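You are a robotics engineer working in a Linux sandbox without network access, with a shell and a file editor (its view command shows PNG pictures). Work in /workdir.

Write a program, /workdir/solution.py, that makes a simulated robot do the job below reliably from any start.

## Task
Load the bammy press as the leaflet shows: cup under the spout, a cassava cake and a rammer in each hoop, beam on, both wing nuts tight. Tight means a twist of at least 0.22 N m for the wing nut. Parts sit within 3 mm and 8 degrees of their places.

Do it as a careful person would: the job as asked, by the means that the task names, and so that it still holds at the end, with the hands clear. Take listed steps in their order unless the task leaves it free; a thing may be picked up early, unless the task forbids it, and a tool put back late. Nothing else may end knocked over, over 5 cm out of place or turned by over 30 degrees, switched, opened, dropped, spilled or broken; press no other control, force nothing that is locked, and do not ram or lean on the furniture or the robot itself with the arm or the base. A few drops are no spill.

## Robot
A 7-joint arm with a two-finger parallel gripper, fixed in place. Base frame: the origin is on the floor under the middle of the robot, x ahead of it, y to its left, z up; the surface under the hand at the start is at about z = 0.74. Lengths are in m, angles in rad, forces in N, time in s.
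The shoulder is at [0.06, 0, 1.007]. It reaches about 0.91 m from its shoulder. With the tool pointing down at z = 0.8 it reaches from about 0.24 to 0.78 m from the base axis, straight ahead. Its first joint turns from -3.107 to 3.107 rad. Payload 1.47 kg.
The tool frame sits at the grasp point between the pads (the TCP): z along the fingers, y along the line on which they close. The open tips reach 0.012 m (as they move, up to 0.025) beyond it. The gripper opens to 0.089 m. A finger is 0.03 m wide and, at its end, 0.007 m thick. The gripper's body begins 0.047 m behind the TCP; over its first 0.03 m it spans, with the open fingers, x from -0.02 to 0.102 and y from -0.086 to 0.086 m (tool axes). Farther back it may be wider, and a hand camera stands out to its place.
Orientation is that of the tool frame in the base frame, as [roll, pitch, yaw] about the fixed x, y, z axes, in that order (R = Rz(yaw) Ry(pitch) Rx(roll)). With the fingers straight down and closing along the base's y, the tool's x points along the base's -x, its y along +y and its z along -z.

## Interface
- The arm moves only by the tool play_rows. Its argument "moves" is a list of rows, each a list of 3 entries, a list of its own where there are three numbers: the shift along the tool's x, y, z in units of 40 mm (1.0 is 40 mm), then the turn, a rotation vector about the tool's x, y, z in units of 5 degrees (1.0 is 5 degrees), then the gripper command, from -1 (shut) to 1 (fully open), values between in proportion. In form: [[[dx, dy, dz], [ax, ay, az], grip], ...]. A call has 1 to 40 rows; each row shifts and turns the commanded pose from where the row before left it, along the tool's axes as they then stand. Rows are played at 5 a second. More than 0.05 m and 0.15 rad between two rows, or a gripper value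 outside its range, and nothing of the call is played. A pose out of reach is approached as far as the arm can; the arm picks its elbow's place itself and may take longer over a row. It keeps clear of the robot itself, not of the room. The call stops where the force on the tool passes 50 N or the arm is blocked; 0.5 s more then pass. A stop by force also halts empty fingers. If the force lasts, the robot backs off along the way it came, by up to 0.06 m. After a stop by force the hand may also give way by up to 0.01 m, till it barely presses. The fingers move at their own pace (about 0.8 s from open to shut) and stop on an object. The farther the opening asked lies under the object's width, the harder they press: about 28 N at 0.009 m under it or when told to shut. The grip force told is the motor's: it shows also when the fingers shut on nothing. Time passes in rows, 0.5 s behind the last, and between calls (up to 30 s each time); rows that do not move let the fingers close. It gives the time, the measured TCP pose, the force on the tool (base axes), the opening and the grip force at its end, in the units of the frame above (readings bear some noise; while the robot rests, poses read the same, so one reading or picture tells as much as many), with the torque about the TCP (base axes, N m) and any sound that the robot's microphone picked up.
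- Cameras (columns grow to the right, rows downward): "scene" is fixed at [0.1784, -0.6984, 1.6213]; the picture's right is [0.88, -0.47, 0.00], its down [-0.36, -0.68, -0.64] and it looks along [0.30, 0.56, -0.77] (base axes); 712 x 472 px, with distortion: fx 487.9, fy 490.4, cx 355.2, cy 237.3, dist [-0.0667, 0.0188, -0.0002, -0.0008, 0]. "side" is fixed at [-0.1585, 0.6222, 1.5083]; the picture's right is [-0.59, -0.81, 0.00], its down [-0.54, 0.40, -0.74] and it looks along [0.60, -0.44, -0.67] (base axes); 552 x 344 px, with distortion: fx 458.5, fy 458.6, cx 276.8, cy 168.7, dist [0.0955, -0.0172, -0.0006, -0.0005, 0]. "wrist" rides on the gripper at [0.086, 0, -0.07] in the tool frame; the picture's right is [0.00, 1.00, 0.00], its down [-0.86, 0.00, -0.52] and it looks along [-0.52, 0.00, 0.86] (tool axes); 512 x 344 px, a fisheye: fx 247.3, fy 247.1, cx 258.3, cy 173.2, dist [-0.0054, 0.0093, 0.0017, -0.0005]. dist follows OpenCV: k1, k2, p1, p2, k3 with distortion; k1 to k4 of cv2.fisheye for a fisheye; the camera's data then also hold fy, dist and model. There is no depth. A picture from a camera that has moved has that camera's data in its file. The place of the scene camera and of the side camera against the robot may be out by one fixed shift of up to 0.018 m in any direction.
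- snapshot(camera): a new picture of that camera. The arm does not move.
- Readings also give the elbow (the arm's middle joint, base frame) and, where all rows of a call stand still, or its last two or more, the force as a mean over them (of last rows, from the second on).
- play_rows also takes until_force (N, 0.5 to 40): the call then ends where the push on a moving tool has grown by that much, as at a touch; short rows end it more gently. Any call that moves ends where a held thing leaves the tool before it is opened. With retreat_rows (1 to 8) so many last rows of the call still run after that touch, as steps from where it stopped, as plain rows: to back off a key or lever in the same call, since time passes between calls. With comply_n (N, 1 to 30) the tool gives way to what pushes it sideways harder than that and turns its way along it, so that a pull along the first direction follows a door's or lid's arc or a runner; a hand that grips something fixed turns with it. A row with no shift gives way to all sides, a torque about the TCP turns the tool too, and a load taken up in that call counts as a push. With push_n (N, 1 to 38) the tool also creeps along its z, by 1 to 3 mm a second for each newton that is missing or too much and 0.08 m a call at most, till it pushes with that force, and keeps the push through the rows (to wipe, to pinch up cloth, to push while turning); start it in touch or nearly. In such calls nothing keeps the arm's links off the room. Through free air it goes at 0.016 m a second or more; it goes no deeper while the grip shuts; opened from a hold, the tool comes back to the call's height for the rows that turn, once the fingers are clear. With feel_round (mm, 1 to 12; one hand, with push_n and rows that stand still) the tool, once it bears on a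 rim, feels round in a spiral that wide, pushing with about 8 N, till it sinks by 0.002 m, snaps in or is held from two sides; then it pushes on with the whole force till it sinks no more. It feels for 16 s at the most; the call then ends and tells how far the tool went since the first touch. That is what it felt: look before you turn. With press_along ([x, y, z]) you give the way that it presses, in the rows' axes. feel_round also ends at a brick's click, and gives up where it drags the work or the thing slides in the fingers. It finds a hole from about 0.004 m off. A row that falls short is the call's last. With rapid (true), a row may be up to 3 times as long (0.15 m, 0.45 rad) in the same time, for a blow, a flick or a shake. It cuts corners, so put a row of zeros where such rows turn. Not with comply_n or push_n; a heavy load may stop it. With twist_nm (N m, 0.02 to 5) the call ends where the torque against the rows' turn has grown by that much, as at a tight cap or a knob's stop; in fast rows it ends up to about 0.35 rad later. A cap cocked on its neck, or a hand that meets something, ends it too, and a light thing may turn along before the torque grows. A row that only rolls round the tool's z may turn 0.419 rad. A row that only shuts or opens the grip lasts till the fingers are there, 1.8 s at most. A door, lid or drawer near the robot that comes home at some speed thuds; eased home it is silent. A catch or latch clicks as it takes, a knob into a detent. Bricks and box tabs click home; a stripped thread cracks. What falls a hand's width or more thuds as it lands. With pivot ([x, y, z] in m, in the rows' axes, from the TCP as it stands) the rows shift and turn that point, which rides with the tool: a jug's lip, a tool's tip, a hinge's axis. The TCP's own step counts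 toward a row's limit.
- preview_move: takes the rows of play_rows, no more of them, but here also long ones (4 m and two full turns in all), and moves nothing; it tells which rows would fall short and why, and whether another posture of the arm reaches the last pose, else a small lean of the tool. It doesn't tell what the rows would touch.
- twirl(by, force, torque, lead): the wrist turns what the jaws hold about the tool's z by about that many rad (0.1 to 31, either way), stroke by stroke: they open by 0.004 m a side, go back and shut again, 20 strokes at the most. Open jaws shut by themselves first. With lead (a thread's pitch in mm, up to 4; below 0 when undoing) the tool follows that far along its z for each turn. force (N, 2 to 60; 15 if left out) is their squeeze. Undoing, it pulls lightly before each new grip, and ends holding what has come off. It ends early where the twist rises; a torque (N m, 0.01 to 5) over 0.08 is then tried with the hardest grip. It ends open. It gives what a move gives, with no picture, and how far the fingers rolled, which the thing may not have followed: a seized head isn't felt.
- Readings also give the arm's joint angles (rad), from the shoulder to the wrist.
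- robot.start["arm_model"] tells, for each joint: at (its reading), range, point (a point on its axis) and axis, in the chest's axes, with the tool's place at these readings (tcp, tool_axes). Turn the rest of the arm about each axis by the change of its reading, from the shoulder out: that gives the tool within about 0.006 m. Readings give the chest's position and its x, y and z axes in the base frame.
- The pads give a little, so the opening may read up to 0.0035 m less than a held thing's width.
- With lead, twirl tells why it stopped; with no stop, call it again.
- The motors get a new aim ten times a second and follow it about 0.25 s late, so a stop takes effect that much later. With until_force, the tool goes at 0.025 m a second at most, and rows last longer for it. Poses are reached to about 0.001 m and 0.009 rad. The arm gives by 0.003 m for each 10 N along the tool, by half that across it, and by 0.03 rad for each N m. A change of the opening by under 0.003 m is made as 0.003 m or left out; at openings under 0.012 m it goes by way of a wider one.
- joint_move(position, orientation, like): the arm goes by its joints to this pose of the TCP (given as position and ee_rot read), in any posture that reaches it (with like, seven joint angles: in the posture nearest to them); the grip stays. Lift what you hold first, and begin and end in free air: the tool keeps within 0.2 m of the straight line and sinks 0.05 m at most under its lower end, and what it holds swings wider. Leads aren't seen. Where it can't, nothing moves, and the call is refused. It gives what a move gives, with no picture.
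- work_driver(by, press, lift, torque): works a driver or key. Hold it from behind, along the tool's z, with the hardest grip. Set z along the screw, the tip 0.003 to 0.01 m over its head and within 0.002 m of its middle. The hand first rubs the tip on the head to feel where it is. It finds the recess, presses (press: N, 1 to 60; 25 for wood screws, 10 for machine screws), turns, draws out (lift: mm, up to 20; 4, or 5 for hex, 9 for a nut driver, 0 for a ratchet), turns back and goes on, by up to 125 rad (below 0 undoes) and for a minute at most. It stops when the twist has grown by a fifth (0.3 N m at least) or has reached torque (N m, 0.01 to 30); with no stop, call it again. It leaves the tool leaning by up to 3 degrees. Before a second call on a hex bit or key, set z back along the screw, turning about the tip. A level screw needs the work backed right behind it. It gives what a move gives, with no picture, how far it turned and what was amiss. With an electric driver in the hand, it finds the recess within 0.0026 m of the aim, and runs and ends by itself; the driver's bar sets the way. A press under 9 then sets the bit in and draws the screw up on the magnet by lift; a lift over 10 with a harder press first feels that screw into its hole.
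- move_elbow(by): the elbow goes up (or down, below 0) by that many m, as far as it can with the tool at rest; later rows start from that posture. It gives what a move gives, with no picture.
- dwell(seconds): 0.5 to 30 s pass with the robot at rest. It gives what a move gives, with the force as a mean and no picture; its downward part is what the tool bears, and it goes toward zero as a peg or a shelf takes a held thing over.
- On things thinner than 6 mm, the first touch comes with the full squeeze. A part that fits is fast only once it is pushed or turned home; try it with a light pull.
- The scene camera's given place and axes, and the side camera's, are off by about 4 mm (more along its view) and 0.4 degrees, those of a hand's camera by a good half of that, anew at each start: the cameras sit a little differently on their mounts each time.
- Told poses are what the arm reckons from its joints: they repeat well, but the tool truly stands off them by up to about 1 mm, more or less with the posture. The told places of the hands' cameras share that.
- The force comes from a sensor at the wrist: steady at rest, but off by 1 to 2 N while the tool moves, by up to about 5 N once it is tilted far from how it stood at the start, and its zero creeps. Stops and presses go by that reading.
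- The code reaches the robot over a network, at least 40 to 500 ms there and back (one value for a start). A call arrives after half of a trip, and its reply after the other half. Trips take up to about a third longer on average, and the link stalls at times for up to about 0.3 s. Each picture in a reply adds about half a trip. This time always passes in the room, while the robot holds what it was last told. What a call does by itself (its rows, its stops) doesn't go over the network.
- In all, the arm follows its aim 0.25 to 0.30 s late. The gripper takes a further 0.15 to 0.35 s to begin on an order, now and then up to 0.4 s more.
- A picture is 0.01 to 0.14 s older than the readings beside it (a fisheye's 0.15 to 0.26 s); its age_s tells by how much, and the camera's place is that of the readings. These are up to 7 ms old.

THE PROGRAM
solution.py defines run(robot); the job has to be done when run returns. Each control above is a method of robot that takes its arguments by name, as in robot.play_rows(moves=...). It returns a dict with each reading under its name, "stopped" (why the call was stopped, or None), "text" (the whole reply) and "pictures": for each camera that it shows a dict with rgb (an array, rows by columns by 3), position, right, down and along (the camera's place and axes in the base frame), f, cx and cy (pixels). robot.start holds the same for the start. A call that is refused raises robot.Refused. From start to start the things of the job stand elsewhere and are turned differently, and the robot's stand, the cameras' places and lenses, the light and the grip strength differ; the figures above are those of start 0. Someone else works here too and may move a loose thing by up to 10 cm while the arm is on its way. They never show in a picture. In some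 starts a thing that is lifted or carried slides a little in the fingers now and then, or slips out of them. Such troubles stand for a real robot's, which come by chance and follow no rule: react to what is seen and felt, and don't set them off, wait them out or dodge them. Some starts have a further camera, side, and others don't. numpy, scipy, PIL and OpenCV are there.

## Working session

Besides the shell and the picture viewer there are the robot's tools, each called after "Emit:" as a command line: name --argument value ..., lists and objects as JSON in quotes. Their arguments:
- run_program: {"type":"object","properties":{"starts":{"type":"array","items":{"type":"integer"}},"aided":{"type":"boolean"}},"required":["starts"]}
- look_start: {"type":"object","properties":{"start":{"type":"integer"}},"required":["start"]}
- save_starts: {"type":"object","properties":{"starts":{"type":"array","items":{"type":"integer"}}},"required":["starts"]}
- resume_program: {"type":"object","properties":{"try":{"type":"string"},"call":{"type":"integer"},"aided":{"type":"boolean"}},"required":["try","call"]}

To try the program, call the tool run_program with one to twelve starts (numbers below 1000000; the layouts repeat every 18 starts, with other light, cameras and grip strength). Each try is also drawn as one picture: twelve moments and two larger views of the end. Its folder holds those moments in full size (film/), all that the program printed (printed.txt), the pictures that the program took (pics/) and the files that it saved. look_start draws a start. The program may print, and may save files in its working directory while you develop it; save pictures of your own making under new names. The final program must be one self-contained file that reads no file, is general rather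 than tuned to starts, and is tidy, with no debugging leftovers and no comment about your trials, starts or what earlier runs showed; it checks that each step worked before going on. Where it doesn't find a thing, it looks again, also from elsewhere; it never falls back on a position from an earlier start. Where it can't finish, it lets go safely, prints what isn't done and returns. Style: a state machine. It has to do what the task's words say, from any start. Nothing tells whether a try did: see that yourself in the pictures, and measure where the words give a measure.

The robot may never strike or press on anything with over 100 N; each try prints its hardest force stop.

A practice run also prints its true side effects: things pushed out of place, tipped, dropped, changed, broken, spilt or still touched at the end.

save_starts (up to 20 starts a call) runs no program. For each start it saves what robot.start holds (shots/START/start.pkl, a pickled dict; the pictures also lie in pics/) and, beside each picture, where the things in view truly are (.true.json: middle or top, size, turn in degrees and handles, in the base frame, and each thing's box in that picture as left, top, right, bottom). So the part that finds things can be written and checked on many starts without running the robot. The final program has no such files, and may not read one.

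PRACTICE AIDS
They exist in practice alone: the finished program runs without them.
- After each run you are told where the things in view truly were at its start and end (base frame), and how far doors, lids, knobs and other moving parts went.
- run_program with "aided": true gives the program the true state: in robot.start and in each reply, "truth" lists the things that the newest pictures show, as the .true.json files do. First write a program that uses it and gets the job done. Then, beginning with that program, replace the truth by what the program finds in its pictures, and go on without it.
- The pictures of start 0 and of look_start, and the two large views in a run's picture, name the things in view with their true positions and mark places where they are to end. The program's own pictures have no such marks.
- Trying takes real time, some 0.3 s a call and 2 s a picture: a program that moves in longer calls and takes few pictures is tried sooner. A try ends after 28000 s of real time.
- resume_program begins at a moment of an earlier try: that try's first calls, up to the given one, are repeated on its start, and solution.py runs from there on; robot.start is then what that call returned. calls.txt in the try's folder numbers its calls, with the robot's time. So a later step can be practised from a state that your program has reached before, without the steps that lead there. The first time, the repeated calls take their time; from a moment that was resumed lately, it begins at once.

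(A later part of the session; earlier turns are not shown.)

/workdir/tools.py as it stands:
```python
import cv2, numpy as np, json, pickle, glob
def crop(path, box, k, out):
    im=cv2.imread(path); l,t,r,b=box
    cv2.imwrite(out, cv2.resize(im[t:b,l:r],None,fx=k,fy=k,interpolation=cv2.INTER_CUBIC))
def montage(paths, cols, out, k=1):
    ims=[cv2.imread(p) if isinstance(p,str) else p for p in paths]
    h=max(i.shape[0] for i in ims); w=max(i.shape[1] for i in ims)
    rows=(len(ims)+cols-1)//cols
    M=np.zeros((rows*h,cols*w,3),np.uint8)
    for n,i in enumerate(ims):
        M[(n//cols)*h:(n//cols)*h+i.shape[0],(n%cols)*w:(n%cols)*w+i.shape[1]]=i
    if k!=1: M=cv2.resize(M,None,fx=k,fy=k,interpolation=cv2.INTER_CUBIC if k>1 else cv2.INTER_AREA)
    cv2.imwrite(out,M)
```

View /workdir/v/a.png

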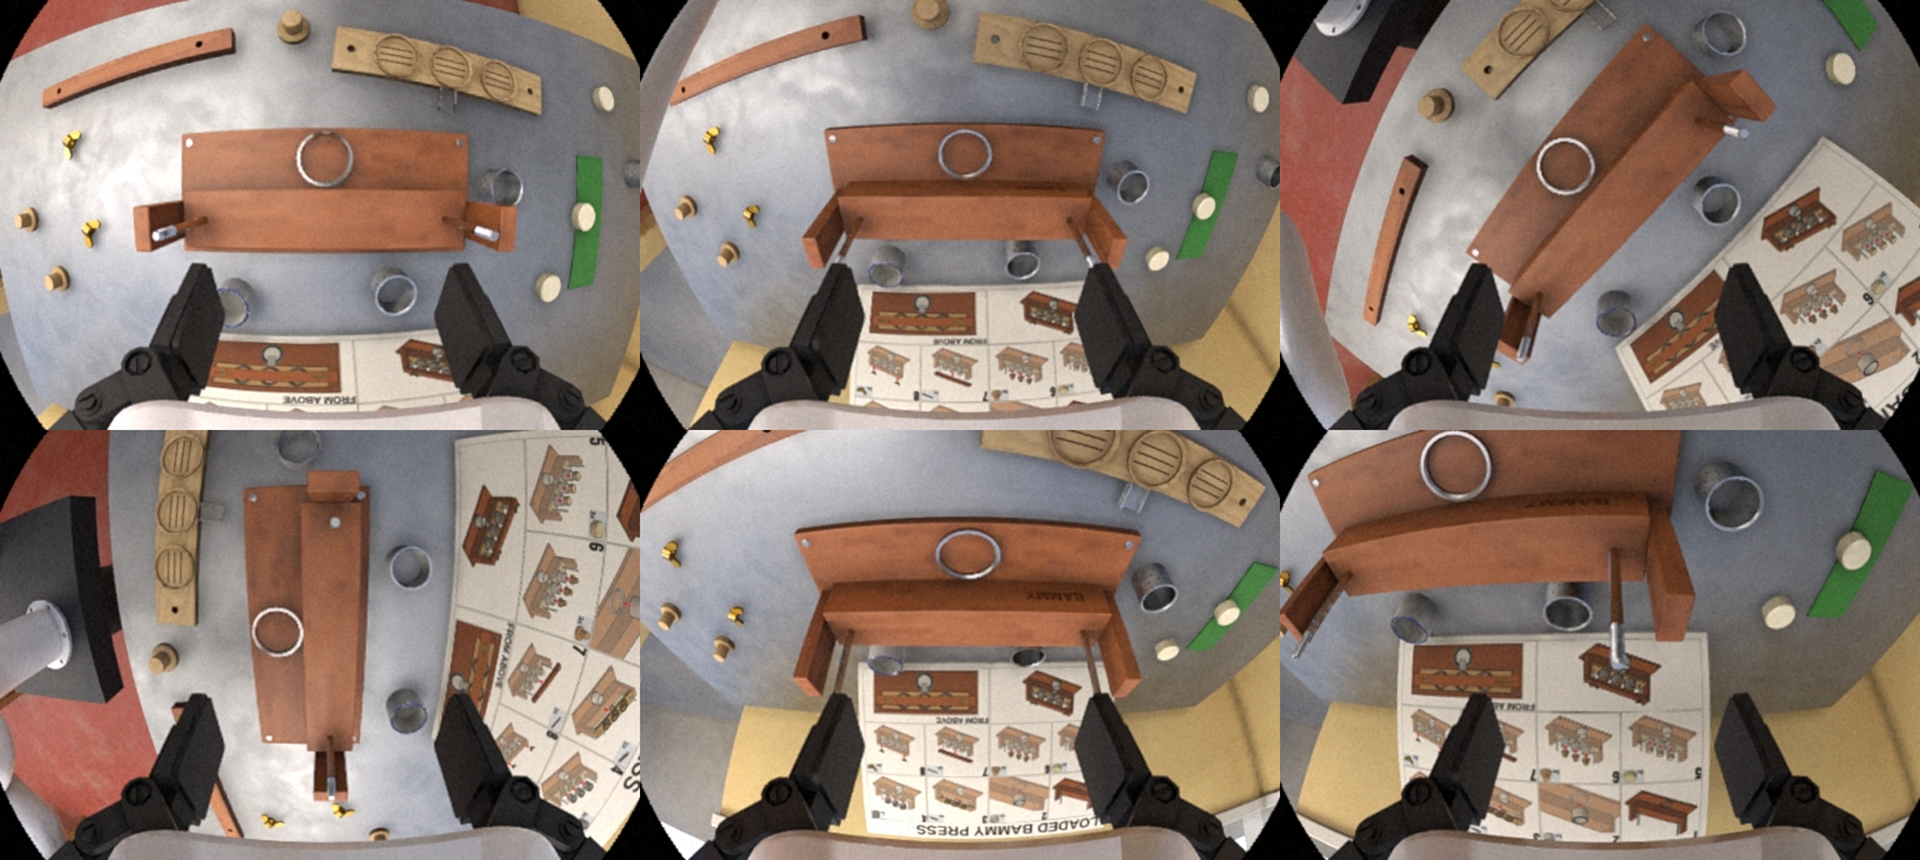

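View /workdir/v/b.png

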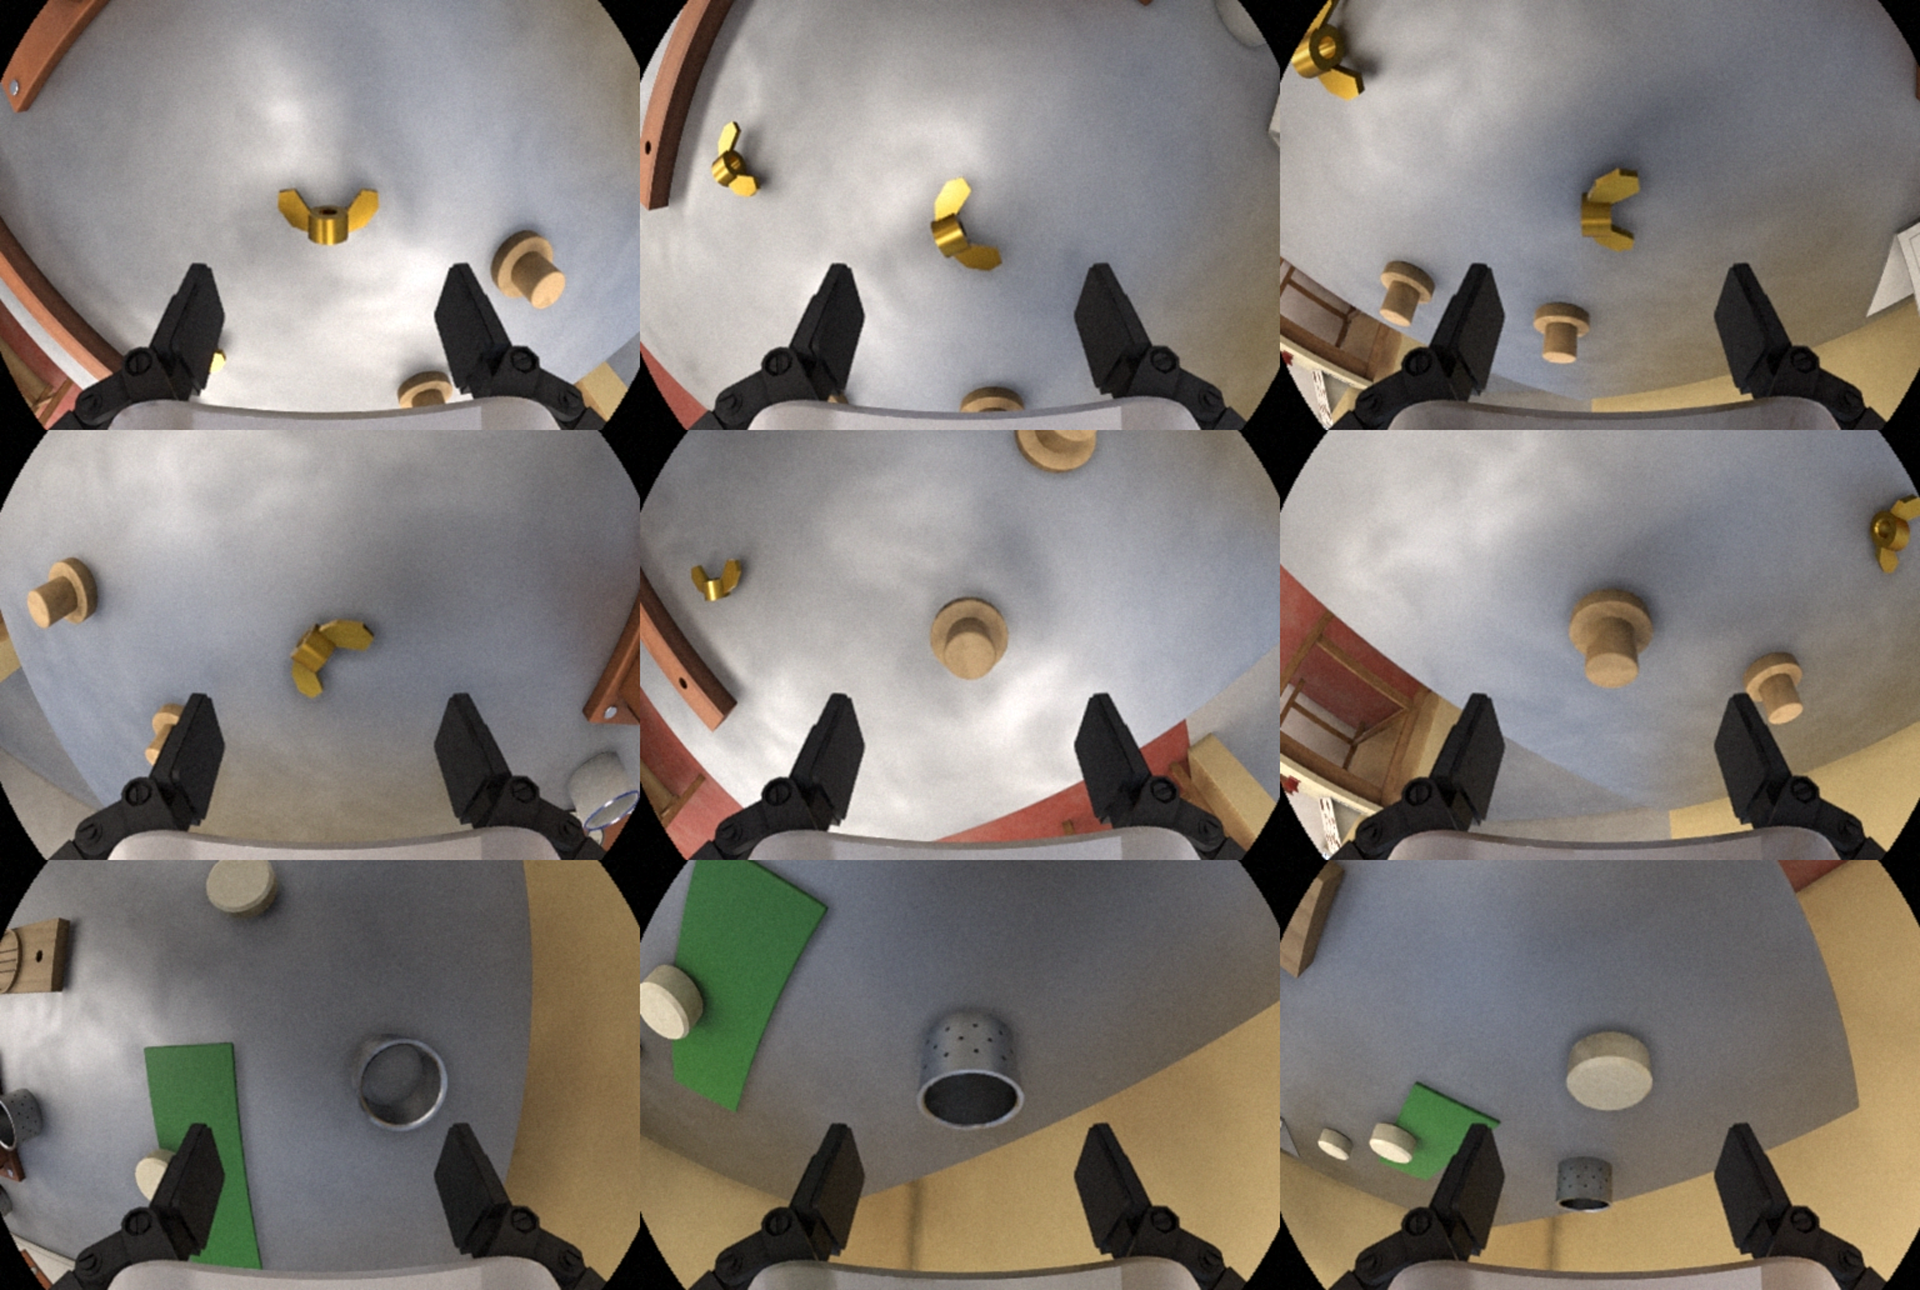

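```bash
cd /workdir; cat > dev/kin.py <<'E'
import math
import numpy as np
import cv2
from scipy.spatial.transform import Rotation

UP = np.array([0.0, 0.0, 1.0])
CAM_AT = np.array([0.086, 0.0, -0.07])
CAM_AXES = np.array([[0.0, -0.8556, -0.5176], [1.0, 0.0, 0.0], [0.0, -0.5176, 0.8556]])


def turn(vector):
    return Rotation.from_rotvec(vector).as_matrix()


def about_z(angle):
    return turn(UP * angle)


def frame(R=None, p=(0, 0, 0)):
    T = np.eye(4)
    if R is not None:
        T[:3, :3] = R
    T[:3, 3] = p
    return T


def inv(T):
    return frame(T[:3, :3].T, -T[:3, :3].T @ T[:3, 3])


def carry(T, points):
    return np.asarray(points) @ T[:3, :3].T + T[:3, 3]


def shifted(T, by):
    return frame(T[:3, :3], T[:3, 3] + by)


def hand(side, lean=0.0):
    """Tool axes with the camera on the heading `side`; lean > 0 swings the fingers to that side."""
    return about_z(side) @ turn([0, -lean, 0]) @ np.diag([1.0, -1.0, -1.0])


def looking(target, distance, side, lean=0.0):
    R = hand(side, lean)
    return frame(R, np.asarray(target) - R @ (CAM_AXES[:, 2] * distance + CAM_AT))


class Arm:
    """Kinematics in the elbow-up posture (third joint at zero)."""

    def __init__(self, start):
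        model = start["arm_model"]
        chest = np.array(start["chest position"], float)
        self.at = np.array(model["at"])
        self.low, self.high = np.array(model["range"]).T
        self.points = np.array(model["point"]) + chest
        self.axes = np.array(model["axis"])
        self.axes /= np.linalg.norm(self.axes, axis=1, keepdims=True)
        self.tcp = np.array(model["tcp"]) + chest
        self.tool = Rotation.from_matrix(np.array(model["tool_axes"]).T).as_matrix()
        self.shoulder = self.points[0]

    def forward(self, q):
        n = len(q)
        R, t = np.tile(np.eye(3), (n, 1, 1)), np.zeros((n, 3))
        points, axes = np.empty((n, 7, 3)), np.empty((n, 7, 3))
        for j in range(7):
            points[:, j], axes[:, j] = R @ self.points[j] + t, R @ self.axes[j]
            R = R @ turn(np.outer(q[:, j] - self.at[j], self.axes[j]))
            t = points[:, j] - R @ self.points[j]
        T = np.tile(np.eye(4), (n, 1, 1))
        T[:, :3, :3], T[:, :3, 3] = R @ self.tool, R @ self.tcp + t
        return T, points, axes

    def solve(self, poses):
        """Joint angles for each pose, and whether it is reached with room to spare."""
        poses = np.asarray(poses).reshape(-1, 4, 4)
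        wrist = poses[:, :3, 3] - 0.247 * poses[:, :3, 2] - self.shoulder
        q = np.tile([0.0, 0.3, 0.0, 1.6, 0.0, 1.2, 0.0], (len(poses), 1))
        q[:, 0] = np.arctan2(wrist[:, 1], wrist[:, 0])
        free = [0, 1, 3, 4, 5, 6]
        for i in range(40):
            T, points, axes = self.forward(q)
            spin = Rotation.from_matrix(poses[:, :3, :3] @ T[:, :3, :3].transpose(0, 2, 1))
            if i == 0:
                quat = spin.as_quat()
                q[:, 6] = 2 * np.arctan2((quat[:, :3] * axes[:, 6]).sum(1), quat[:, 3])
                continue
            error = np.hstack([poses[:, :3, 3] - T[:, :3, 3], 0.3 * spin.as_rotvec()])
            if np.abs(error).max() < 1e-5:
                break
            J = np.concatenate([np.cross(axes, T[:, None, :3, 3] - points), 0.3 * axes], 2)[:, free]
            step = np.linalg.solve(J @ J.transpose(0, 2, 1) + 2e-4 * np.eye(6), J @ error[..., None])[..., 0]
            q[:, free] += step / np.maximum(1, np.abs(step).max(1, keepdims=True) / 0.4)
            q[:, :6] = np.clip(q[:, :6], self.low[:6], self.high[:6])
            q[:, 3] = np.maximum(q[:, 3], 0.42)
        q[:, 6] = (q[:, 6] + np.pi) % (2 * np.pi) - np.pi
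        room = np.minimum(q - self.low, self.high - q).min(1)
        return q, (np.abs(error).max(1) < 4e-4) & (room > 0.08)
E
python3 - <<'E'
import sys,pickle,time; sys.path.insert(0,'dev')
from kin import *
s=pickle.load(open('shots/0/start.pkl','rb')); A=Arm(s)
L=pickle.load(open('runs/004_start0/log.pkl','rb'))
q=np.array([l['r']['joint angles'] for l in L]); T,P,ax=A.forward(q)
print(np.round(np.abs(T[:,:3,3]-[l['r']['position'] for l in L]).max(0)*1000,1))
for q4 in (0.2,0.3,0.35,0.4,0.42,0.5,0.6):
    T,P,ax=A.forward(np.array([[0,0,0,q4,0,0,0.]])); print(q4,np.linalg.norm(P[0,4]-P[0,0]))
print(np.round(P[0],3),np.round(T[0],3))
for lean in (0,10,20,30,40,50,60,70):
    r=np.arange(0.1,0.95,0.005); t=time.time()
    q,ok=A.solve([frame(hand(0,np.radians(lean)),[0.06+x,0,0.77]) for x in r]); print(lean,r[ok].min(),r[ok].max(),ok.sum(),np.round(q[ok][0],2),np.round(q[ok][-1],2),time.time()-t)
# camera pose vs tool pose
for l in L[:6]:
    r=l['r'];p=l['pic'];R=Rotation.from_euler('xyz',r['ee_rot']).as_matrix();C=np.c_[p['right'],p['down'],p['along']]
    Rt=C@CAM_AXES.T
    print(np.round(R.T@(p['position']-np.array(r['position']))*1000,1),np.round(Rt.T@(p['position']-np.array(r['position']))*1000,1),np.round(Rotation.from_matrix(R.T@Rt).as_rotvec()*1000,1))
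for i in range(6):
    r=pickle.load(open(f'shots/{i}/start.pkl','rb'));p=r['pictures']['wrist'];R=Rotation.from_euler('xyz',r['ee_rot']).as_matrix();C=np.c_[p['right'],p['down'],p['along']]
    Rt=C@CAM_AXES.T
    print(i,np.round(Rt.T@(p['position']-np.array(r['position']))*1000,1),np.round(Rotation.from_matrix(R.T@Rt).as_rotvec()*1000,1),p['dist'])
E
```

```text
[0.9 0.9 0.7]
0.2 0.6457064633667084
0.3 0.6481150651580353
0.35 0.6487162621065059
0.4 0.6489147929876569
0.42 0.6488814218497508
0.5 0.6481036069843147
0.6 0.6456835762471826
[[ 0.06   0.     1.007]
 [ 0.06   0.     1.007]
 [ 0.06   0.     1.3  ]
 [ 0.113 -0.     1.3  ]
 [ 0.242  0.     1.626]
 [ 0.242  0.     1.626]
 [ 0.234  0.     1.749]] [[-0.825 -0.     0.565  0.319]
 [ 0.    -1.    -0.     0.   ]
 [ 0.565 -0.     0.825  1.873]
 [ 0.     0.     0.     1.   ]]
0 0.23500000000000013 0.7200000000000005 98 [-0.   -0.34  0.    3.07  0.    0.41 -0.  ] [-0.    1.25  0.    0.64  0.    1.25 -0.  ] 0.0532686710357666
10 0.27500000000000013 0.7650000000000006 99 [-0.   -0.24  0.    3.08  0.    0.13 -0.  ] [-0.    1.33  0.    0.53  0.    1.1  -0.  ] 0.043593645095825195
20 0.31500000000000017 0.8000000000000006 98 [-0.   -0.07  0.    3.06 -0.   -0.2   0.  ] [-0.    1.32  0.    0.62  0.    0.85 -0.  ] 0.04258108139038086
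30 0.3350000000000002 0.8350000000000006 101 [-0.    0.12  0.    3.08 -0.   -0.57 -0.  ] [-0.    1.47  0.    0.44  0.    0.71 -0.  ] 0.03902435302734375
40 0.3450000000000002 0.8550000000000006 103 [-0.    0.37  0.    3.07 -0.   -1.   -0.  ] [-0.    1.43  0.    0.6   0.    0.41 -0.  ] 0.04235696792602539
50 0.3200000000000002 0.8700000000000007 111 [-0.    0.75  0.    3.07 -0.   -1.56 -0.  ] [-0.    1.52  0.    0.56  0.    0.19 -0.  ] 0.04319500923156738
60 0.40000000000000024 0.8750000000000007 96 [-0.    0.84  0.    2.83 -0.   -1.57 -0.  ] [ 0.    1.64  0.    0.46  0.   -0.01 -0.  ] 0.037560462951660156
70 0.4850000000000003 0.8650000000000007 77 [-0.    0.96  0.    2.53 -0.   -1.57 -0.  ] [-0.    1.66  0.    0.55 -0.   -0.3   0.  ] 0.03798937797546387
[ 86.4   0.7 -69.3] [ 86.4   0.7 -69.3] [-0.1  0.   0.8]
[ 85.7   1.1 -69.8] [ 85.7   1.1 -69.7] [-0.5  0.9  0.7]
[ 85.8   1.5 -69.5] [ 85.8   1.5 -69.6] [-0.3 -0.1  1.2]
[ 85.8   1.5 -69.5] [ 85.8   1.5 -69.6] [-0.3 -0.2  1.1]
[ 85.8   1.5 -69.5] [ 85.8   1.5 -69.6] [-0.3 -0.2  1.1]
[ 85.8   1.5 -69.5] [ 85.8   1.5 -69.6] [-0.4 -0.2  1.1]
0 [ 87.    0.7 -69.4] [ 0.7 -0.   1.6] [-0.0054  0.0093  0.0017 -0.0005]
1 [ 84.6  -0.7 -69.5] [ 1.7 -0.1  0.9] [-0.0054  0.0093  0.0017 -0.0005]
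2 [ 84.5   0.9 -69.8] [ 1.1  0.4 -0.6] [-0.0054  0.0093  0.0017 -0.0005]
3 [ 84.6   0.3 -69.5] [ 0.4  0.2 -1.3] [-0.0054  0.0093  0.0017 -0.0005]
4 [ 86.8   0.6 -69.4] [-2.3  1.2  0.7] [-0.0054  0.0093  0.0017 -0.0005]
5 [ 84.5   0.7 -69.5] [ 0.3 -0.4 -2.8] [-0.0054  0.0093  0.0017 -0.0005]
```

```bash
cd /workdir; python3 - <<'E'
import sys,pickle,time; sys.path.insert(0,'dev')
from kin import *
np.set_printoptions(suppress=True,linewidth=150)
s=pickle.load(open('shots/0/start.pkl','rb')); A=Arm(s)
L=pickle.load(open('runs/004_start0/log.pkl','rb'))
for l in L[::2]:
    if l['tag']=='hand': continue
    r=l['r'];p=l['pic'];R=Rotation.from_euler('xyz',r['ee_rot']).as_matrix();C=np.c_[p['right'],p['down'],p['along']]
    Rt=C@CAM_AXES.T
    T,_,_=A.forward(np.array([r['joint angles']]));T=T[0]
    dw=p['position']-np.array(r['position'])-Rt@CAM_AT
    print(l['tag'],np.round(r['position'],2),'cam-tool world',np.round(dw*1000,1),'tool',np.round(Rt.T@dw*1000,1),'rot',np.round(Rotation.from_matrix(Rt@R.T).as_rotvec()*1000,1),'fk-tool',np.round((T[:3,3]-r['position'])*1000,1))
E
```

```text
press [0.56 0.   1.  ] cam-tool world [-0.7  0.7 -0.5] tool [0.4 0.7 0.7] rot [-0.3  0.  -0.8] fk-tool [0.3 0.6 0. ]
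press [ 0.52 -0.03  1.  ] cam-tool world [-1.   1.1 -0.5] tool [-0.2  1.5  0.4] rot [ 0.1 -0.1 -1.2] fk-tool [ 0.5 -0.4  0.3]
press [ 0.52 -0.03  1.  ] cam-tool world [-1.   1.1 -0.5] tool [-0.2  1.5  0.4] rot [ 0.3 -0.1 -1.1] fk-tool [ 0.5 -0.4  0.4]
press [0.45 0.   1.03] cam-tool world [-0.9  0.6 -0.6] tool [0.9 0.6 0.6] rot [-0.9  1.5 -1. ] fk-tool [ 0.1  0.2 -0.4]
press [0.54 0.05 1.02] cam-tool world [-1.2  0.5 -0.6] tool [ 0.3 -1.2  0.7] rot [ 0.8 -0.9 -0.9] fk-tool [ 0.2 -0.2  0.1]
press [ 0.54 -0.    1.1 ] cam-tool world [-1.   0.4 -0.4] tool [ 0.6 -0.6  0.7] rot [ 1.2 -0.3 -3. ] fk-tool [ 0.1 -0.1  0. ]
rod [0.52 0.12 0.95] cam-tool world [-0.6  0.4 -0.5] tool [0.8 0.4 0.3] rot [ 0.7  0.8 -0.5] fk-tool [ 0.3 -0.3 -0.1]
grip1 [ 0.42 -0.    1.  ] cam-tool world [-0.9  0.5 -0.5] tool [0.9 0.5 0.5] rot [ 0.4  0.5 -2. ] fk-tool [-0.1  0.3 -0.1]
grip0 [ 0.42 -0.    1.  ] cam-tool world [-0.9  0.5 -0.5] tool [0.9 0.5 0.5] rot [ 0.4  0.5 -2. ] fk-tool [-0.1  0.3 -0.1]
grip-1 [ 0.42 -0.    1.  ] cam-tool world [-0.9  0.5 -0.5] tool [0.9 0.5 0.5] rot [ 0.4  0.5 -2. ] fk-tool [-0.1  0.3 -0.1]
board [0.4  0.15 0.87] cam-tool world [-0.6  0.5 -0.7] tool [0.2 0.5 0.8] rot [-0.3  0.5 -2.2] fk-tool [-0.1  0.3 -0.1]
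board [0.38 0.16 0.89] cam-tool world [-0.9  1.1 -0.6] tool [-1.   1.1  0.2] rot [ 0.   0.2 -1. ] fk-tool [-0.1  0.4  0.1]
board [0.36 0.12 0.95] cam-tool world [-0.6  1.  -0.4] tool [-0.7  1.   0.3] rot [ 0.5  1.  -2.2] fk-tool [ 0.2 -0.2 -0.1]
beam [ 0.33 -0.28  0.85] cam-tool world [-0.7  0.6 -0.6] tool [0.7 0.6 0.6] rot [ 0.3  1.1 -1.2] fk-tool [ 0.2  0.2 -0.4]
beam [ 0.35 -0.27  0.89] cam-tool world [-1.2  0.7 -0.6] tool [-0.8 -1.2  0.5] rot [ 0.  -1.2 -0.6] fk-tool [-0.3 -0.6 -0.2]
nut [ 0.59 -0.35  0.79] cam-tool world [-0.8  0.5 -0.7] tool [ 0.6 -0.4  1. ] rot [ 0.3 -1.4 -2.8] fk-tool [ 0.1 -0.3  0.7]
nut [ 0.58 -0.32  0.79] cam-tool world [-0.7  0.6 -0.4] tool [0.6 0.7 0.3] rot [ 1.  -0.  -0.4] fk-tool [ 0.2  0.9 -0.3]
rammer [ 0.54 -0.51  0.82] cam-tool world [-0.9  0.2 -0.7] tool [-0.4 -0.8  0.6] rot [ 0.5 -1.3 -1.3] fk-tool [-0.3 -0.7 -0.2]
rammer [ 0.55 -0.49  0.81] cam-tool world [-0.9  0.5 -0.3] tool [ 1.1 -0.   0. ] rot [ 0.4 -0.6 -0.8] fk-tool [ 0.5 -0.1  0.1]
rammer [ 0.55 -0.49  0.81] cam-tool world [-1.1  0.3 -0.3] tool [ 1.2 -0.   0.1] rot [ 0.3  1.3 -1.9] fk-tool [ 0.6  0.3 -0.1]
hoop [0.46 0.53 0.82] cam-tool world [-0.8  0.7 -0.5] tool [0.2 1.  0.4] rot [-0.6  0.8 -1.9] fk-tool [-0.9  0.9  0.1]
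cake [0.38 0.45 0.81] cam-tool world [-0.7  0.7 -0.4] tool [0.5 0.7 0.6] rot [ 0.1  0.4 -1.1] fk-tool [ 0.9 -0.2  0.1]
cake [0.35 0.46 0.81] cam-tool world [-0.9  0.9 -0.4] tool [-0.9  0.8  0.5] rot [-1.2  0.7 -1.9] fk-tool [-0.5  0.3 -0.2]
cup [ 0.64 -0.08  0.94] cam-tool world [-1.2  0.4 -0.6] tool [ 0.5 -1.1  0.7] rot [ 1.   0.8 -0.4] fk-tool [-0.   0.6  0. ]
```

```bash
cd /workdir; cat > dev/x_harness.py <<'E'
import pickle
np.set_printoptions(suppress=True,linewidth=170,precision=4)
d=np.radians
class H:
    def __init__(s,robot):
        s.robot=robot; s.arm=Arm(robot.start); s.r=robot.start; s.log=[]; s.grip=1; s.cmd=s.pose()
    def pose(s): return frame(Rotation.from_euler('xyz',s.r['ee_rot']).as_matrix(),s.r['position'])
    def jm(s,T):
        q,ok=s.arm.solve(T)
        if not ok[0]: print('no ik',T[:3,3],q[0]); return False
        try: s.r=s.robot.joint_move(position=T[:3,3].tolist(),orientation=Rotation.from_matrix(T[:3,:3]).as_euler('xyz').tolist(),like=q[0].tolist())
        except s.robot.Refused as e: print('refused',e); return False
        s.cmd=T
        dq=np.abs(np.array(s.r['joint angles'])-q[0]).max()
        if dq>0.05 or s.r['stopped']: print('posture',q[0],s.r['joint angles'],s.r['stopped'])
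        return True
    def line(s,T,step=0.04,rot=0.12,**kw):
        A=s.cmd; rv=Rotation.from_matrix(A[:3,:3].T@T[:3,:3]).as_rotvec(); dp=T[:3,3]-A[:3,3]
        n=max(1,int(np.ceil(max(np.linalg.norm(dp)/step,np.linalg.norm(rv)/rot))))
        rows=[[((A[:3,:3]@turn(rv*i/n)).T@dp/n/0.04).tolist(),(np.degrees(rv)/n/5).tolist(),s.grip] for i in range(n)]
        s.cmd=T
        while rows:
            s.r=s.robot.play_rows(moves=rows[:40],**kw); rows=rows[40:]
            if s.r['stopped']: print('stopped',s.r['stopped']); s.cmd=s.pose(); break
        return s.r
    def jaws(s,w):
        s.grip=float(np.clip(w/0.0445-1,-1,1)); s.r=s.robot.play_rows(moves=[[[0,0,0],[0,0,0],s.grip]]); return s.r
    def snap(s,tag,cam='wrist'):
        r=s.robot.snapshot(camera=cam); p=r['pictures'][cam]
        s.log.append(dict(tag=tag,cam=cam,pic=p,truth=r.get('truth'),r={k:v for k,v in s.r.items() if k!='pictures'}))
        R=np.c_[p['right'],p['down'],p['along']]@CAM_AXES.T
        return frame(Rotation.from_matrix(R).as_matrix(),p['position']-R@CAM_AT)
    def save(s): pickle.dump(s.log,open('log.pkl','wb'))
def diff(A,B): return np.round((A[:3,3]-B[:3,3])*1000,2),np.round(Rotation.from_matrix(A[:3,:3]@B[:3,:3].T).as_rotvec()*1000,1)
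E
cat dev/kin.py dev/x_harness.py > solution.py; cat >> solution.py <<'E'
def run(robot):
    h=H(robot)
    T0=frame(hand(d(90)),[0.55,0.0,0.97])
    h.jm(T0); print('jm',*diff(h.snap('t'),T0),h.r['joint angles'])
    robot.dwell(seconds=1); print('dw',*diff(h.snap('t'),T0))
    for ax in (0,1,2):
        for k in (0.3,0.6,0.9,1.2,1.5,1.2,0.9,0.6,0.3,0):
            T=shifted(T0,np.eye(3)[ax]*k/1000); h.line(T); print(ax,k,*diff(h.snap('t'),T0),diff(h.pose(),T0)[0])
    for k in (2,4,6,8,6,4,2,0):
        T=frame(about_z(k/1000)@T0[:3,:3],T0[:3,3]); h.line(T); print('yaw',k,*diff(h.snap('t'),T0))
    for k in (-10,-20,-30,-20,-10,0,-30,0):
        T=shifted(T0,UP*k/1000); h.line(T); print('z',k,*diff(h.snap('t'),T),h.r['joint angles'])
    h.log=[]
    C=np.array([0.55,0.0,0.8])
    for side,lean,dist in ((0,0,0.33),(0,25,0.33),(45,0,0.33),(90,0,0.33),(135,0,0.33),(165,0,0.33),(165,-25,0.3),(-165,-25,0.33),(-135,0,0.33),(-90,0,0.33),(-45,0,0.33),(0,-20,0.33)):
        if h.jm(looking(C,dist,d(side),d(lean))): h.snap('press')
    for y,side in ((0.12,-60),(0.12,60),(-0.12,60),(-0.12,-60)):
        h.jm(frame(hand(d(side)),[0.55,y,1.0]))
        if h.jm(frame(hand(d(side)),[0.55,y,0.94])): h.snap('rod')
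    h.jm(frame(hand(0),[0.45,0,1.0]))
    h.jm(frame(hand(d(-30)),[0.45,-0.3,0.9])); h.snap('hand','scene')
    h.jm(frame(hand(d(-120)),[0.45,-0.3,0.9])); h.snap('hand','scene')
    h.jaws(0.03); h.snap('hand','scene'); h.jaws(0.089)
    for tag,B,dist in (('beam',[0.342,-0.28,0.75],0.22),('nut',[0.569,-0.335,0.749],0.14),('board',[0.375,0.154,0.75],0.22),('hoop',[0.471,0.543,0.758],0.17),('cake',[0.355,0.454,0.75],0.15)):
        az=np.degrees(np.arctan2(B[1],B[0]-.06))
        h.jm(frame(hand(d(az)),[B[0]*.9,B[1]*.9,1.0]))
        for side,lean in ((0,25),(0,0),(70,0),(150,0),(70,25),(-70,0),(-70,25),(-150,0)):
            if h.jm(looking(B,dist,d(az+side),d(lean))): h.snap(tag)
        h.line(shifted(h.cmd,UP*0.15))
    h.save()
E
```

```text
(no output)
```

Emit:
run_program --starts '[0]'

```text
start 0: the program ran to its end; ended at 233 s after 228 calls; force stops 0; side effects: none; picture: runs/005_start0/film.png
truly, at the start (base frame, m): enamel drip cup middle [0.65, -0.112, 0.76], turned -14.0 degrees; drain board middle [0.375, 0.154, 0.749], turned 83.0 degrees; press beam middle [0.342, -0.28, 0.75], turned -85.0 degrees; steel hoop middle [0.635, 0.082, 0.758], turned 93.0 degrees; cassava cake middle [0.355, 0.454, 0.75], turned 116.0 degrees; wooden rammer middle [0.314, -0.038, 0.758], turned -180.0 degrees; steel hoop middle [0.471, 0.543, 0.758], turned 100.0 degrees; cassava cake middle [0.651, 0.33, 0.75], turned 82.0 degrees; wooden rammer middle [0.648, -0.427, 0.758], turned 45.0 degrees; steel hoop middle [0.51, 0.219, 0.758], turned -159.0 degrees; cassava cake middle [0.546, 0.388, 0.754], turned 27.0 degrees; wooden rammer middle [0.552, -0.496, 0.758], turned 163.0 degrees; wing nut middle [0.438, -0.374, 0.749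], turned 147.0 degrees; wing nut middle [0.569, -0.335, 0.749], turned 147.0 degrees
truly, at the end (base frame, m): enamel drip cup middle [0.65, -0.112, 0.76], turned -14.0 degrees; drain board middle [0.375, 0.154, 0.749], turned 83.0 degrees; press beam middle [0.342, -0.28, 0.75], turned -85.0 degrees; steel hoop middle [0.635, 0.082, 0.758], turned 93.0 degrees; cassava cake middle [0.355, 0.454, 0.75], turned 116.0 degrees; wooden rammer middle [0.314, -0.038, 0.758], turned -180.0 degrees; steel hoop middle [0.471, 0.543, 0.758], turned 100.0 degrees; cassava cake middle [0.651, 0.33, 0.75], turned 82.0 degrees; wooden rammer middle [0.648, -0.427, 0.758], turned 45.0 degrees; steel hoop middle [0.51, 0.219, 0.758], turned -159.0 degrees; cassava cake middle [0.546, 0.388, 0.754], turned 27.0 degrees; wooden rammer middle [0.552, -0.496, 0.758], turned 163.0 degrees; wing nut middle [0.438, -0.374, 0.749], turned 147.0 degrees; wing nut middle [0.569, -0.335, 0.749], turned 147.0 degrees; green cutting mat middle [0.558, 0.416, 0.742], turned -89.0 degrees
.187, 2.009, 0.021, 1.04, -1.588]
z 0 [-1.29  0.2   0.27] [ 1.4 -1.9 -0.2] [0.18, 0.065, -0.183, 1.957, 0.014, 1.121, -1.583]
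posture [ 0.1715  0.0674  0.      1.8301  0.0001  1.2441 -1.3994] [0.084, 0.061, 0.091, 1.84, -0.007, 1.236, -1.393] None
posture [ 0.1387 -0.1437  0.      2.0662  0.0001  1.2192 -2.2176] [0.077, -0.148, 0.058, 2.07, 0.01, 1.216, -2.231] None
posture [-0.1088  0.2617  0.      1.5805  0.0001  1.2994  0.6765] [-0.161, 0.267, 0.063, 1.576, -0.019, 1.304, 0.691] None
no ik [0.7023 0.     0.9705] [-0.0001  1.2293  0.      0.42    0.0001  2.1813 -0.0001]
posture [0.24   0.0964 0.     1.8302 0.0001 1.215  1.2871] [0.141, 0.096, 0.105, 1.833, -0.014, 1.213, 1.297] None
posture [0.24   0.1396 0.     1.9511 0.0001 1.0509 1.2871] [0.143, 0.14, 0.103, 1.951, -0.019, 1.051, 1.3] None
posture [ 0.2402  0.0967  0.      1.8298  0.0001  1.2151 -0.8071] [0.145, 0.091, 0.099, 1.838, -0.009, 1.208, -0.803] None
posture [ 0.2402  0.1399  0.      1.9507  0.0001  1.051  -0.8071] [0.145, 0.14, 0.099, 1.95, -0.016, 1.052, -0.798] None
posture [-0.2401  0.0966  0.      1.8299  0.0001  1.2151 -1.2874] [-0.136, 0.098, -0.105, 1.829, 0.012, 1.216, -1.293] None
posture [-0.2401  0.1399  0.      1.9508  0.0001  1.0509 -1.2874] [-0.14, 0.14, -0.106, 1.953, 0.017, 1.051, -1.3] None
posture [-0.2404  0.0965  0.      1.8301  0.0001  1.2151  0.8067] [-0.147, 0.094, -0.098, 1.834, 0.009, 1.21, 0.803] None
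posture [-0.2404  0.1397  0.      1.951   0.0001  1.0509  0.8067] [-0.147, 0.138, -0.098, 1.955, 0.014, 1.047, 0.798] None
posture [-1.029  -0.1254  0.      2.5257  0.6271  0.7988 -1.9265] [-0.97, -0.126, -0.058, 2.527, 0.618, 0.794, -1.92] None
posture [-0.8464 -0.0598  0.      2.4162  0.0001  0.7852  1.1571] [-1.0, -0.059, 0.157, 2.417, 0.007, 0.784, 1.154] None
posture [ 0.3818 -0.2129  0.      2.5755  0.0001  0.7789  1.1488] [0.328, -0.216, 0.054, 2.58, 0.017, 0.773, 1.134] None
posture [ 0.9244  0.8822  0.      1.1183  0.0001  1.141  -2.6166] [0.878, 0.885, 0.079, 1.117, -0.066, 1.141, -2.588] None
posture [0.9214 0.882  0.     1.1187 0.0001 1.1409 2.6164] [0.949, 0.883, -0.051, 1.119, 0.045, 1.141, 2.601] None
posture [1.0048 0.0283 0.     1.9121 0.0001 1.2012 0.0102] [0.892, 0.024, 0.112, 1.916, 0.002, 1.196, 0.009] None
posture [ 0.9871  0.4625  0.      1.9043  0.0001  0.7749 -2.6256] [0.93, 0.464, 0.061, 1.902, -0.038, 0.777, -2.601] None
posture [ 0.8109  0.4242  0.      2.0383  0.6805  0.7243 -1.9336] [0.763, 0.422, 0.052, 2.044, 0.658, 0.709, -1.918] None
```

```bash
cd /workdir; cut -c1-200 runs/005*/printed.txt | head -70
```

```text
posture [ 0.0001  0.0667  0.      1.9533  0.0001  1.1216 -1.5708] [0.187, 0.072, -0.194, 1.948, 0.016, 1.127, -1.583] None
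jm [-0.84 -0.28 -0.84] [ 1.7  3.5 -2.3] [0.187, 0.072, -0.194, 1.948, 0.016, 1.127, -1.583]
dw [-1.06  0.06 -0.69] [ 1.   3.1 -0.4]
0 0.3 [-1.05  0.06 -0.69] [ 1.   3.1 -0.4] [ 0.1 -0.4 -0.2]
0 0.6 [-1.06  0.06 -0.69] [ 1.   3.1 -0.4] [ 0.1 -0.4 -0.2]
0 0.9 [-0.34  0.16 -0.59] [ 1.   3.  -0.3] [ 0.8 -0.1 -0.1]
0 1.2 [-0.35  0.16 -0.59] [ 1.   3.1 -0.4] [ 0.8 -0.2 -0.1]
0 1.5 [ 0.53 -0.1  -0.52] [ 1.4  3.2 -0.5] [ 1.6 -0.6  0.1]
0 1.2 [ 0.56 -0.01 -0.51] [ 1.3  3.1 -0.2] [ 1.6 -0.5  0.1]
0 0.9 [-0.42  0.28 -0.31] [1.2 3.2 0.1] [0.8 0.1 0.2]
0 0.6 [-0.33  0.18 -0.31] [ 1.2  3.3 -0.1] [ 0.8 -0.   0.2]
0 0.3 [-0.33  0.18 -0.31] [ 1.2  3.3 -0. ] [ 0.8 -0.   0.2]
0 0 [-0.33  0.18 -0.31] [ 1.2  3.3 -0.1] [ 0.8 -0.   0.2]
1 0.3 [-1.33  0.76 -0.48] [ 1.   3.  -0.3] [-0.3  0.4  0. ]
1 0.6 [-1.35  0.76 -0.49] [ 1.   3.  -0.4] [-0.2  0.3  0. ]
1 0.9 [-1.35  0.76 -0.49] [ 1.   3.  -0.5] [-0.2  0.4  0. ]
1 1.2 [-1.03  1.86 -0.37] [ 0.8  3.  -0.3] [0.4 1.5 0. ]
1 1.5 [-1.05  1.76 -0.38] [ 0.9  3.  -0.4] [0.4 1.4 0. ]
1 1.2 [-1.05  1.76 -0.38] [ 0.9  3.  -0.4] [0.4 1.4 0. ]
1 0.9 [-1.05  1.76 -0.38] [ 0.9  3.  -0.5] [0.4 1.4 0. ]
1 0.6 [-1.36  0.77 -0.58] [ 0.9  3.1 -0.5] [0.  0.4 0. ]
1 0.3 [-1.34  0.86 -0.58] [ 0.9  3.1 -0.3] [0.  0.6 0. ]
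1 0 [-1.34  0.86 -0.48] [ 0.9  3.1 -0.4] [0.  0.6 0. ]
2 0.3 [-1.34  0.86 -0.58] [ 0.9  3.1 -0.4] [0.  0.6 0. ]
2 0.6 [-1.34  0.86 -0.58] [ 0.9  3.1 -0.3] [0.  0.6 0. ]
2 0.9 [-1.2   0.76  0.81] [ 1.   2.8 -0.1] [-0.1  0.5  1.2]
2 1.2 [-1.31  0.76  0.71] [ 1.   2.9 -0.1] [-0.1  0.5  1.1]
2 1.5 [-1.31  0.76  0.71] [ 1.   2.9 -0.1] [-0.1  0.5  1.1]
2 1.2 [-1.31  0.76  0.71] [ 1.   2.9 -0.1] [-0.1  0.5  1.1]
2 0.9 [-1.31  0.76  0.71] [ 1.   2.9 -0.1] [-0.1  0.5  1.1]
2 0.6 [-1.31  0.76  0.71] [ 1.   2.9 -0.1] [-0.1  0.5  1.1]
2 0.3 [-1.14  1.08 -0.41] [ 1.2  3.3 -0.1] [0.2 0.4 0.1]
2 0 [-1.13  1.08 -0.31] [ 1.2  3.2 -0. ] [0.2 0.4 0.1]
yaw 2 [-1.13  1.08 -0.31] [ 1.2  3.2 -0. ]
yaw 4 [-1.13  1.08 -0.31] [ 1.2  3.2 -0. ]
yaw 6 [-1.13  1.08 -0.31] [ 1.2  3.2 -0. ]
yaw 8 [-1.29  0.8  -0.31] [1.3 3.1 8.4]
yaw 6 [-1.29  0.8  -0.31] [1.3 3.2 8.5]
yaw 4 [-1.11  0.99 -0.41] [1.3 3.1 0.1]
yaw 2 [-1.12  0.99 -0.41] [ 1.3  3.1 -0. ]
yaw 0 [-1.12  0.99 -0.41] [ 1.3  3.1 -0. ]
z -10 [-1.38 -0.01 -0.5 ] [ 1.2  3.2 -0.6] [0.185, 0.079, -0.192, 1.97, 0.017, 1.1, -1.585]
z -20 [-0.67 -0.13 -0.49] [ 1.1  3.4 -0.5] [0.185, 0.089, -0.192, 1.986, 0.019, 1.072, -1.587]
z -30 [-1.14  0.57 -0.59] [ 1.1  3.4 -0. ] [0.185, 0.098, -0.19, 2.007, 0.021, 1.044, -1.588]
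z -20 [-0.91 -0.01 -0.4 ] [ 1.2  2.6 -0.4] [0.183, 0.087, -0.19, 1.988, 0.019, 1.07, -1.587]
z -10 [-0.88  0.02 -0.44] [ 1.7 -0.7 -0.2] [0.183, 0.077, -0.188, 1.972, 0.017, 1.096, -1.585]
z 0 [-1.1   0.03 -0.65] [ 1.7 -0.4 -0.4] [0.183, 0.068, -0.188, 1.955, 0.014, 1.121, -1.583]
z -30 [-1.12 -0.19 -0.53] [ 1.5  0.9 -0.6] [0.18, 0.094, -0.187, 2.009, 0.021, 1.04, -1.588]
z 0 [-1.29  0.2   0.27] [ 1.4 -1.9 -0.2] [0.18, 0.065, -0.183, 1.957, 0.014, 1.121, -1.583]
posture [ 0.1715  0.0674  0.      1.8301  0.0001  1.2441 -1.3994] [0.084, 0.061, 0.091, 1.84, -0.007, 1.236, -1.393] None
posture [ 0.1387 -0.1437  0.      2.0662  0.0001  1.2192 -2.2176] [0.077, -0.148, 0.058, 2.07, 0.01, 1.216, -2.231] None
posture [-0.1088  0.2617  0.      1.5805  0.0001  1.2994  0.6765] [-0.161, 0.267, 0.063, 1.576, -0.019, 1.304, 0.691] None
no ik [0.7023 0.     0.9705] [-0.0001  1.2293  0.      0.42    0.0001  2.1813 -0.0001]
posture [0.24   0.0964 0.     1.8302 0.0001 1.215  1.2871] [0.141, 0.096, 0.105, 1.833, -0.014, 1.213, 1.297] None
posture [0.24   0.1396 0.     1.9511 0.0001 1.0509 1.2871] [0.143, 0.14, 0.103, 1.951, -0.019, 1.051, 1.3] None
posture [ 0.2402  0.0967  0.      1.8298  0.0001  1.2151 -0.8071] [0.145, 0.091, 0.099, 1.838, -0.009, 1.208, -0.803] None
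posture [ 0.2402  0.1399  0.      1.9507  0.0001  1.051  -0.8071] [0.145, 0.14, 0.099, 1.95, -0.016, 1.052, -0.798] None
posture [-0.2401  0.0966  0.      1.8299  0.0001  1.2151 -1.2874] [-0.136, 0.098, -0.105, 1.829, 0.012, 1.216, -1.293] None
posture [-0.2401  0.1399  0.      1.9508  0.0001  1.0509 -1.2874] [-0.14, 0.14, -0.106, 1.953, 0.017, 1.051, -1.3] None
posture [-0.2404  0.0965  0.      1.8301  0.0001  1.2151  0.8067] [-0.147, 0.094, -0.098, 1.834, 0.009, 1.21, 0.803] None
posture [-0.2404  0.1397  0.      1.951   0.0001  1.0509  0.8067] [-0.147, 0.138, -0.098, 1.955, 0.014, 1.047, 0.798] None
posture [-1.029  -0.1254  0.      2.5257  0.6271  0.7988 -1.9265] [-0.97, -0.126, -0.058, 2.527, 0.618, 0.794, -1.92] None
posture [-0.8464 -0.0598  0.      2.4162  0.0001  0.7852  1.1571] [-1.0, -0.059, 0.157, 2.417, 0.007, 0.784, 1.154] None
posture [ 0.3818 -0.2129  0.      2.5755  0.0001  0.7789  1.1488] [0.328, -0.216, 0.054, 2.58, 0.017, 0.773, 1.134] None
posture [ 0.9244  0.8822  0.      1.1183  0.0001  1.141  -2.6166] [0.878, 0.885, 0.079, 1.117, -0.066, 1.141, -2.588] None
posture [0.9214 0.882  0.     1.1187 0.0001 1.1409 2.6164] [0.949, 0.883, -0.051, 1.119, 0.045, 1.141, 2.601] None
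posture [1.0048 0.0283 0.     1.9121 0.0001 1.2012 0.0102] [0.892, 0.024, 0.112, 1.916, 0.002, 1.196, 0.009] None
posture [ 0.9871  0.4625  0.      1.9043  0.0001  0.7749 -2.6256] [0.93, 0.464, 0.061, 1.902, -0.038, 0.777, -2.601] None
posture [ 0.8109  0.4242  0.      2.0383  0.6805  0.7243 -1.9336] [0.763, 0.422, 0.052, 2.044, 0.658, 0.709, -1.918] None
```

```bash
cd /workdir; cat > dev/cam0.py <<'E'
import sys; sys.path.insert(0,'/workdir/dev'); sys.path.insert(0,'/workdir')
from kin import *
from tools import *
np.set_printoptions(suppress=True,linewidth=170,precision=4)
def campose(p): return frame(Rotation.from_matrix(np.c_[p['right'],p['down'],p['along']]).as_matrix(),p['position'])
def proj(p,T,P):
    c=carry(inv(T),P); r=np.hypot(c[...,0],c[...,1])+1e-12; th=np.arctan2(r,c[...,2]); k=p['dist']; t2=th*th
    if p['model']=='fisheye': s=th*(1+t2*(k[0]+t2*(k[1]+t2*(k[2]+t2*k[3]))))/r
    else: q=(r/c[...,2])**2; s=(1+k[0]*q+k[1]*q*q)/c[...,2]
    return np.stack([p['f']*s*c[...,0]+p['cx'],p['fy']*s*c[...,1]+p['cy']],-1)
def plane(p,T,F,w,h,res,grid=0.01):
    X,Y=np.meshgrid(np.arange(-w,w,res),np.arange(h,-h,-res)); uv=proj(p,T,carry(F,np.stack([X,Y,0*X],-1))).astype(np.float32)
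    im=cv2.remap(p['rgb'][:,:,::-1],uv[...,0],uv[...,1],cv2.INTER_CUBIC)
    if grid:
        for x in np.arange(-20,21)*grid:
            for y in np.arange(-20,21)*grid:
                big=abs(round(x/grid))%5==0 and abs(round(y/grid))%5==0
                cv2.circle(im,(int(round((x+w)/res)),int(round((h-y)/res))),2 if big else 0,(0,255,0) if big else (255,255,255),-1)
    return im
E
python3 - <<'E'
import sys; sys.path.insert(0,'dev')
from cam0 import *
L=pickle.load(open('runs/005_start0/log.pkl','rb'))
print([(i,l['tag']) for i,l in enumerate(L)])
F=lambda z:frame(about_z(-np.pi/2),[0.55,0,z])
ims=[plane(L[i]['pic'],campose(L[i]['pic']),F(z),0.2,0.12,0.0005) for z in (0.75,0.80,0.87) for i in (0,6)]
montage(ims,2,'v/a.png')
montage([L[i]['pic']['rgb'][100:400,330:680,::-1] for i in range(len(L)) if L[i]['tag']=='hand'],3,'v/b.png',1.7)
E
```

```text
[(0, 'press'), (1, 'press'), (2, 'press'), (3, 'press'), (4, 'press'), (5, 'press'), (6, 'press'), (7, 'press'), (8, 'press'), (9, 'press'), (10, 'press'), (11, 'rod'), (12, 'rod'), (13, 'rod'), (14, 'rod'), (15, 'hand'), (16, 'hand'), (17, 'hand'), (18, 'beam'), (19, 'beam'), (20, 'beam'), (21, 'beam'), (22, 'beam'), (23, 'beam'), (24, 'beam'), (25, 'beam'), (26, 'nut'), (27, 'nut'), (28, 'nut'), (29, 'nut'), (30, 'nut'), (31, 'nut'), (32, 'nut'), (33, 'nut'), (34, 'board'), (35, 'board'), (36, 'board'), (37, 'board'), (38, 'board'), (39, 'board'), (40, 'board'), (41, 'board'), (42, 'hoop'), (43, 'hoop'), (44, 'hoop'), (45, 'hoop'), (46, 'hoop'), (47, 'hoop'), (48, 'hoop'), (49, 'hoop'), (50, 'cake'), (51, 'cake'), (52, 'cake'), (53, 'cake'), (54, 'cake'), (55, 'cake'), (56, 'cake'), (57, 'cake')]
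```

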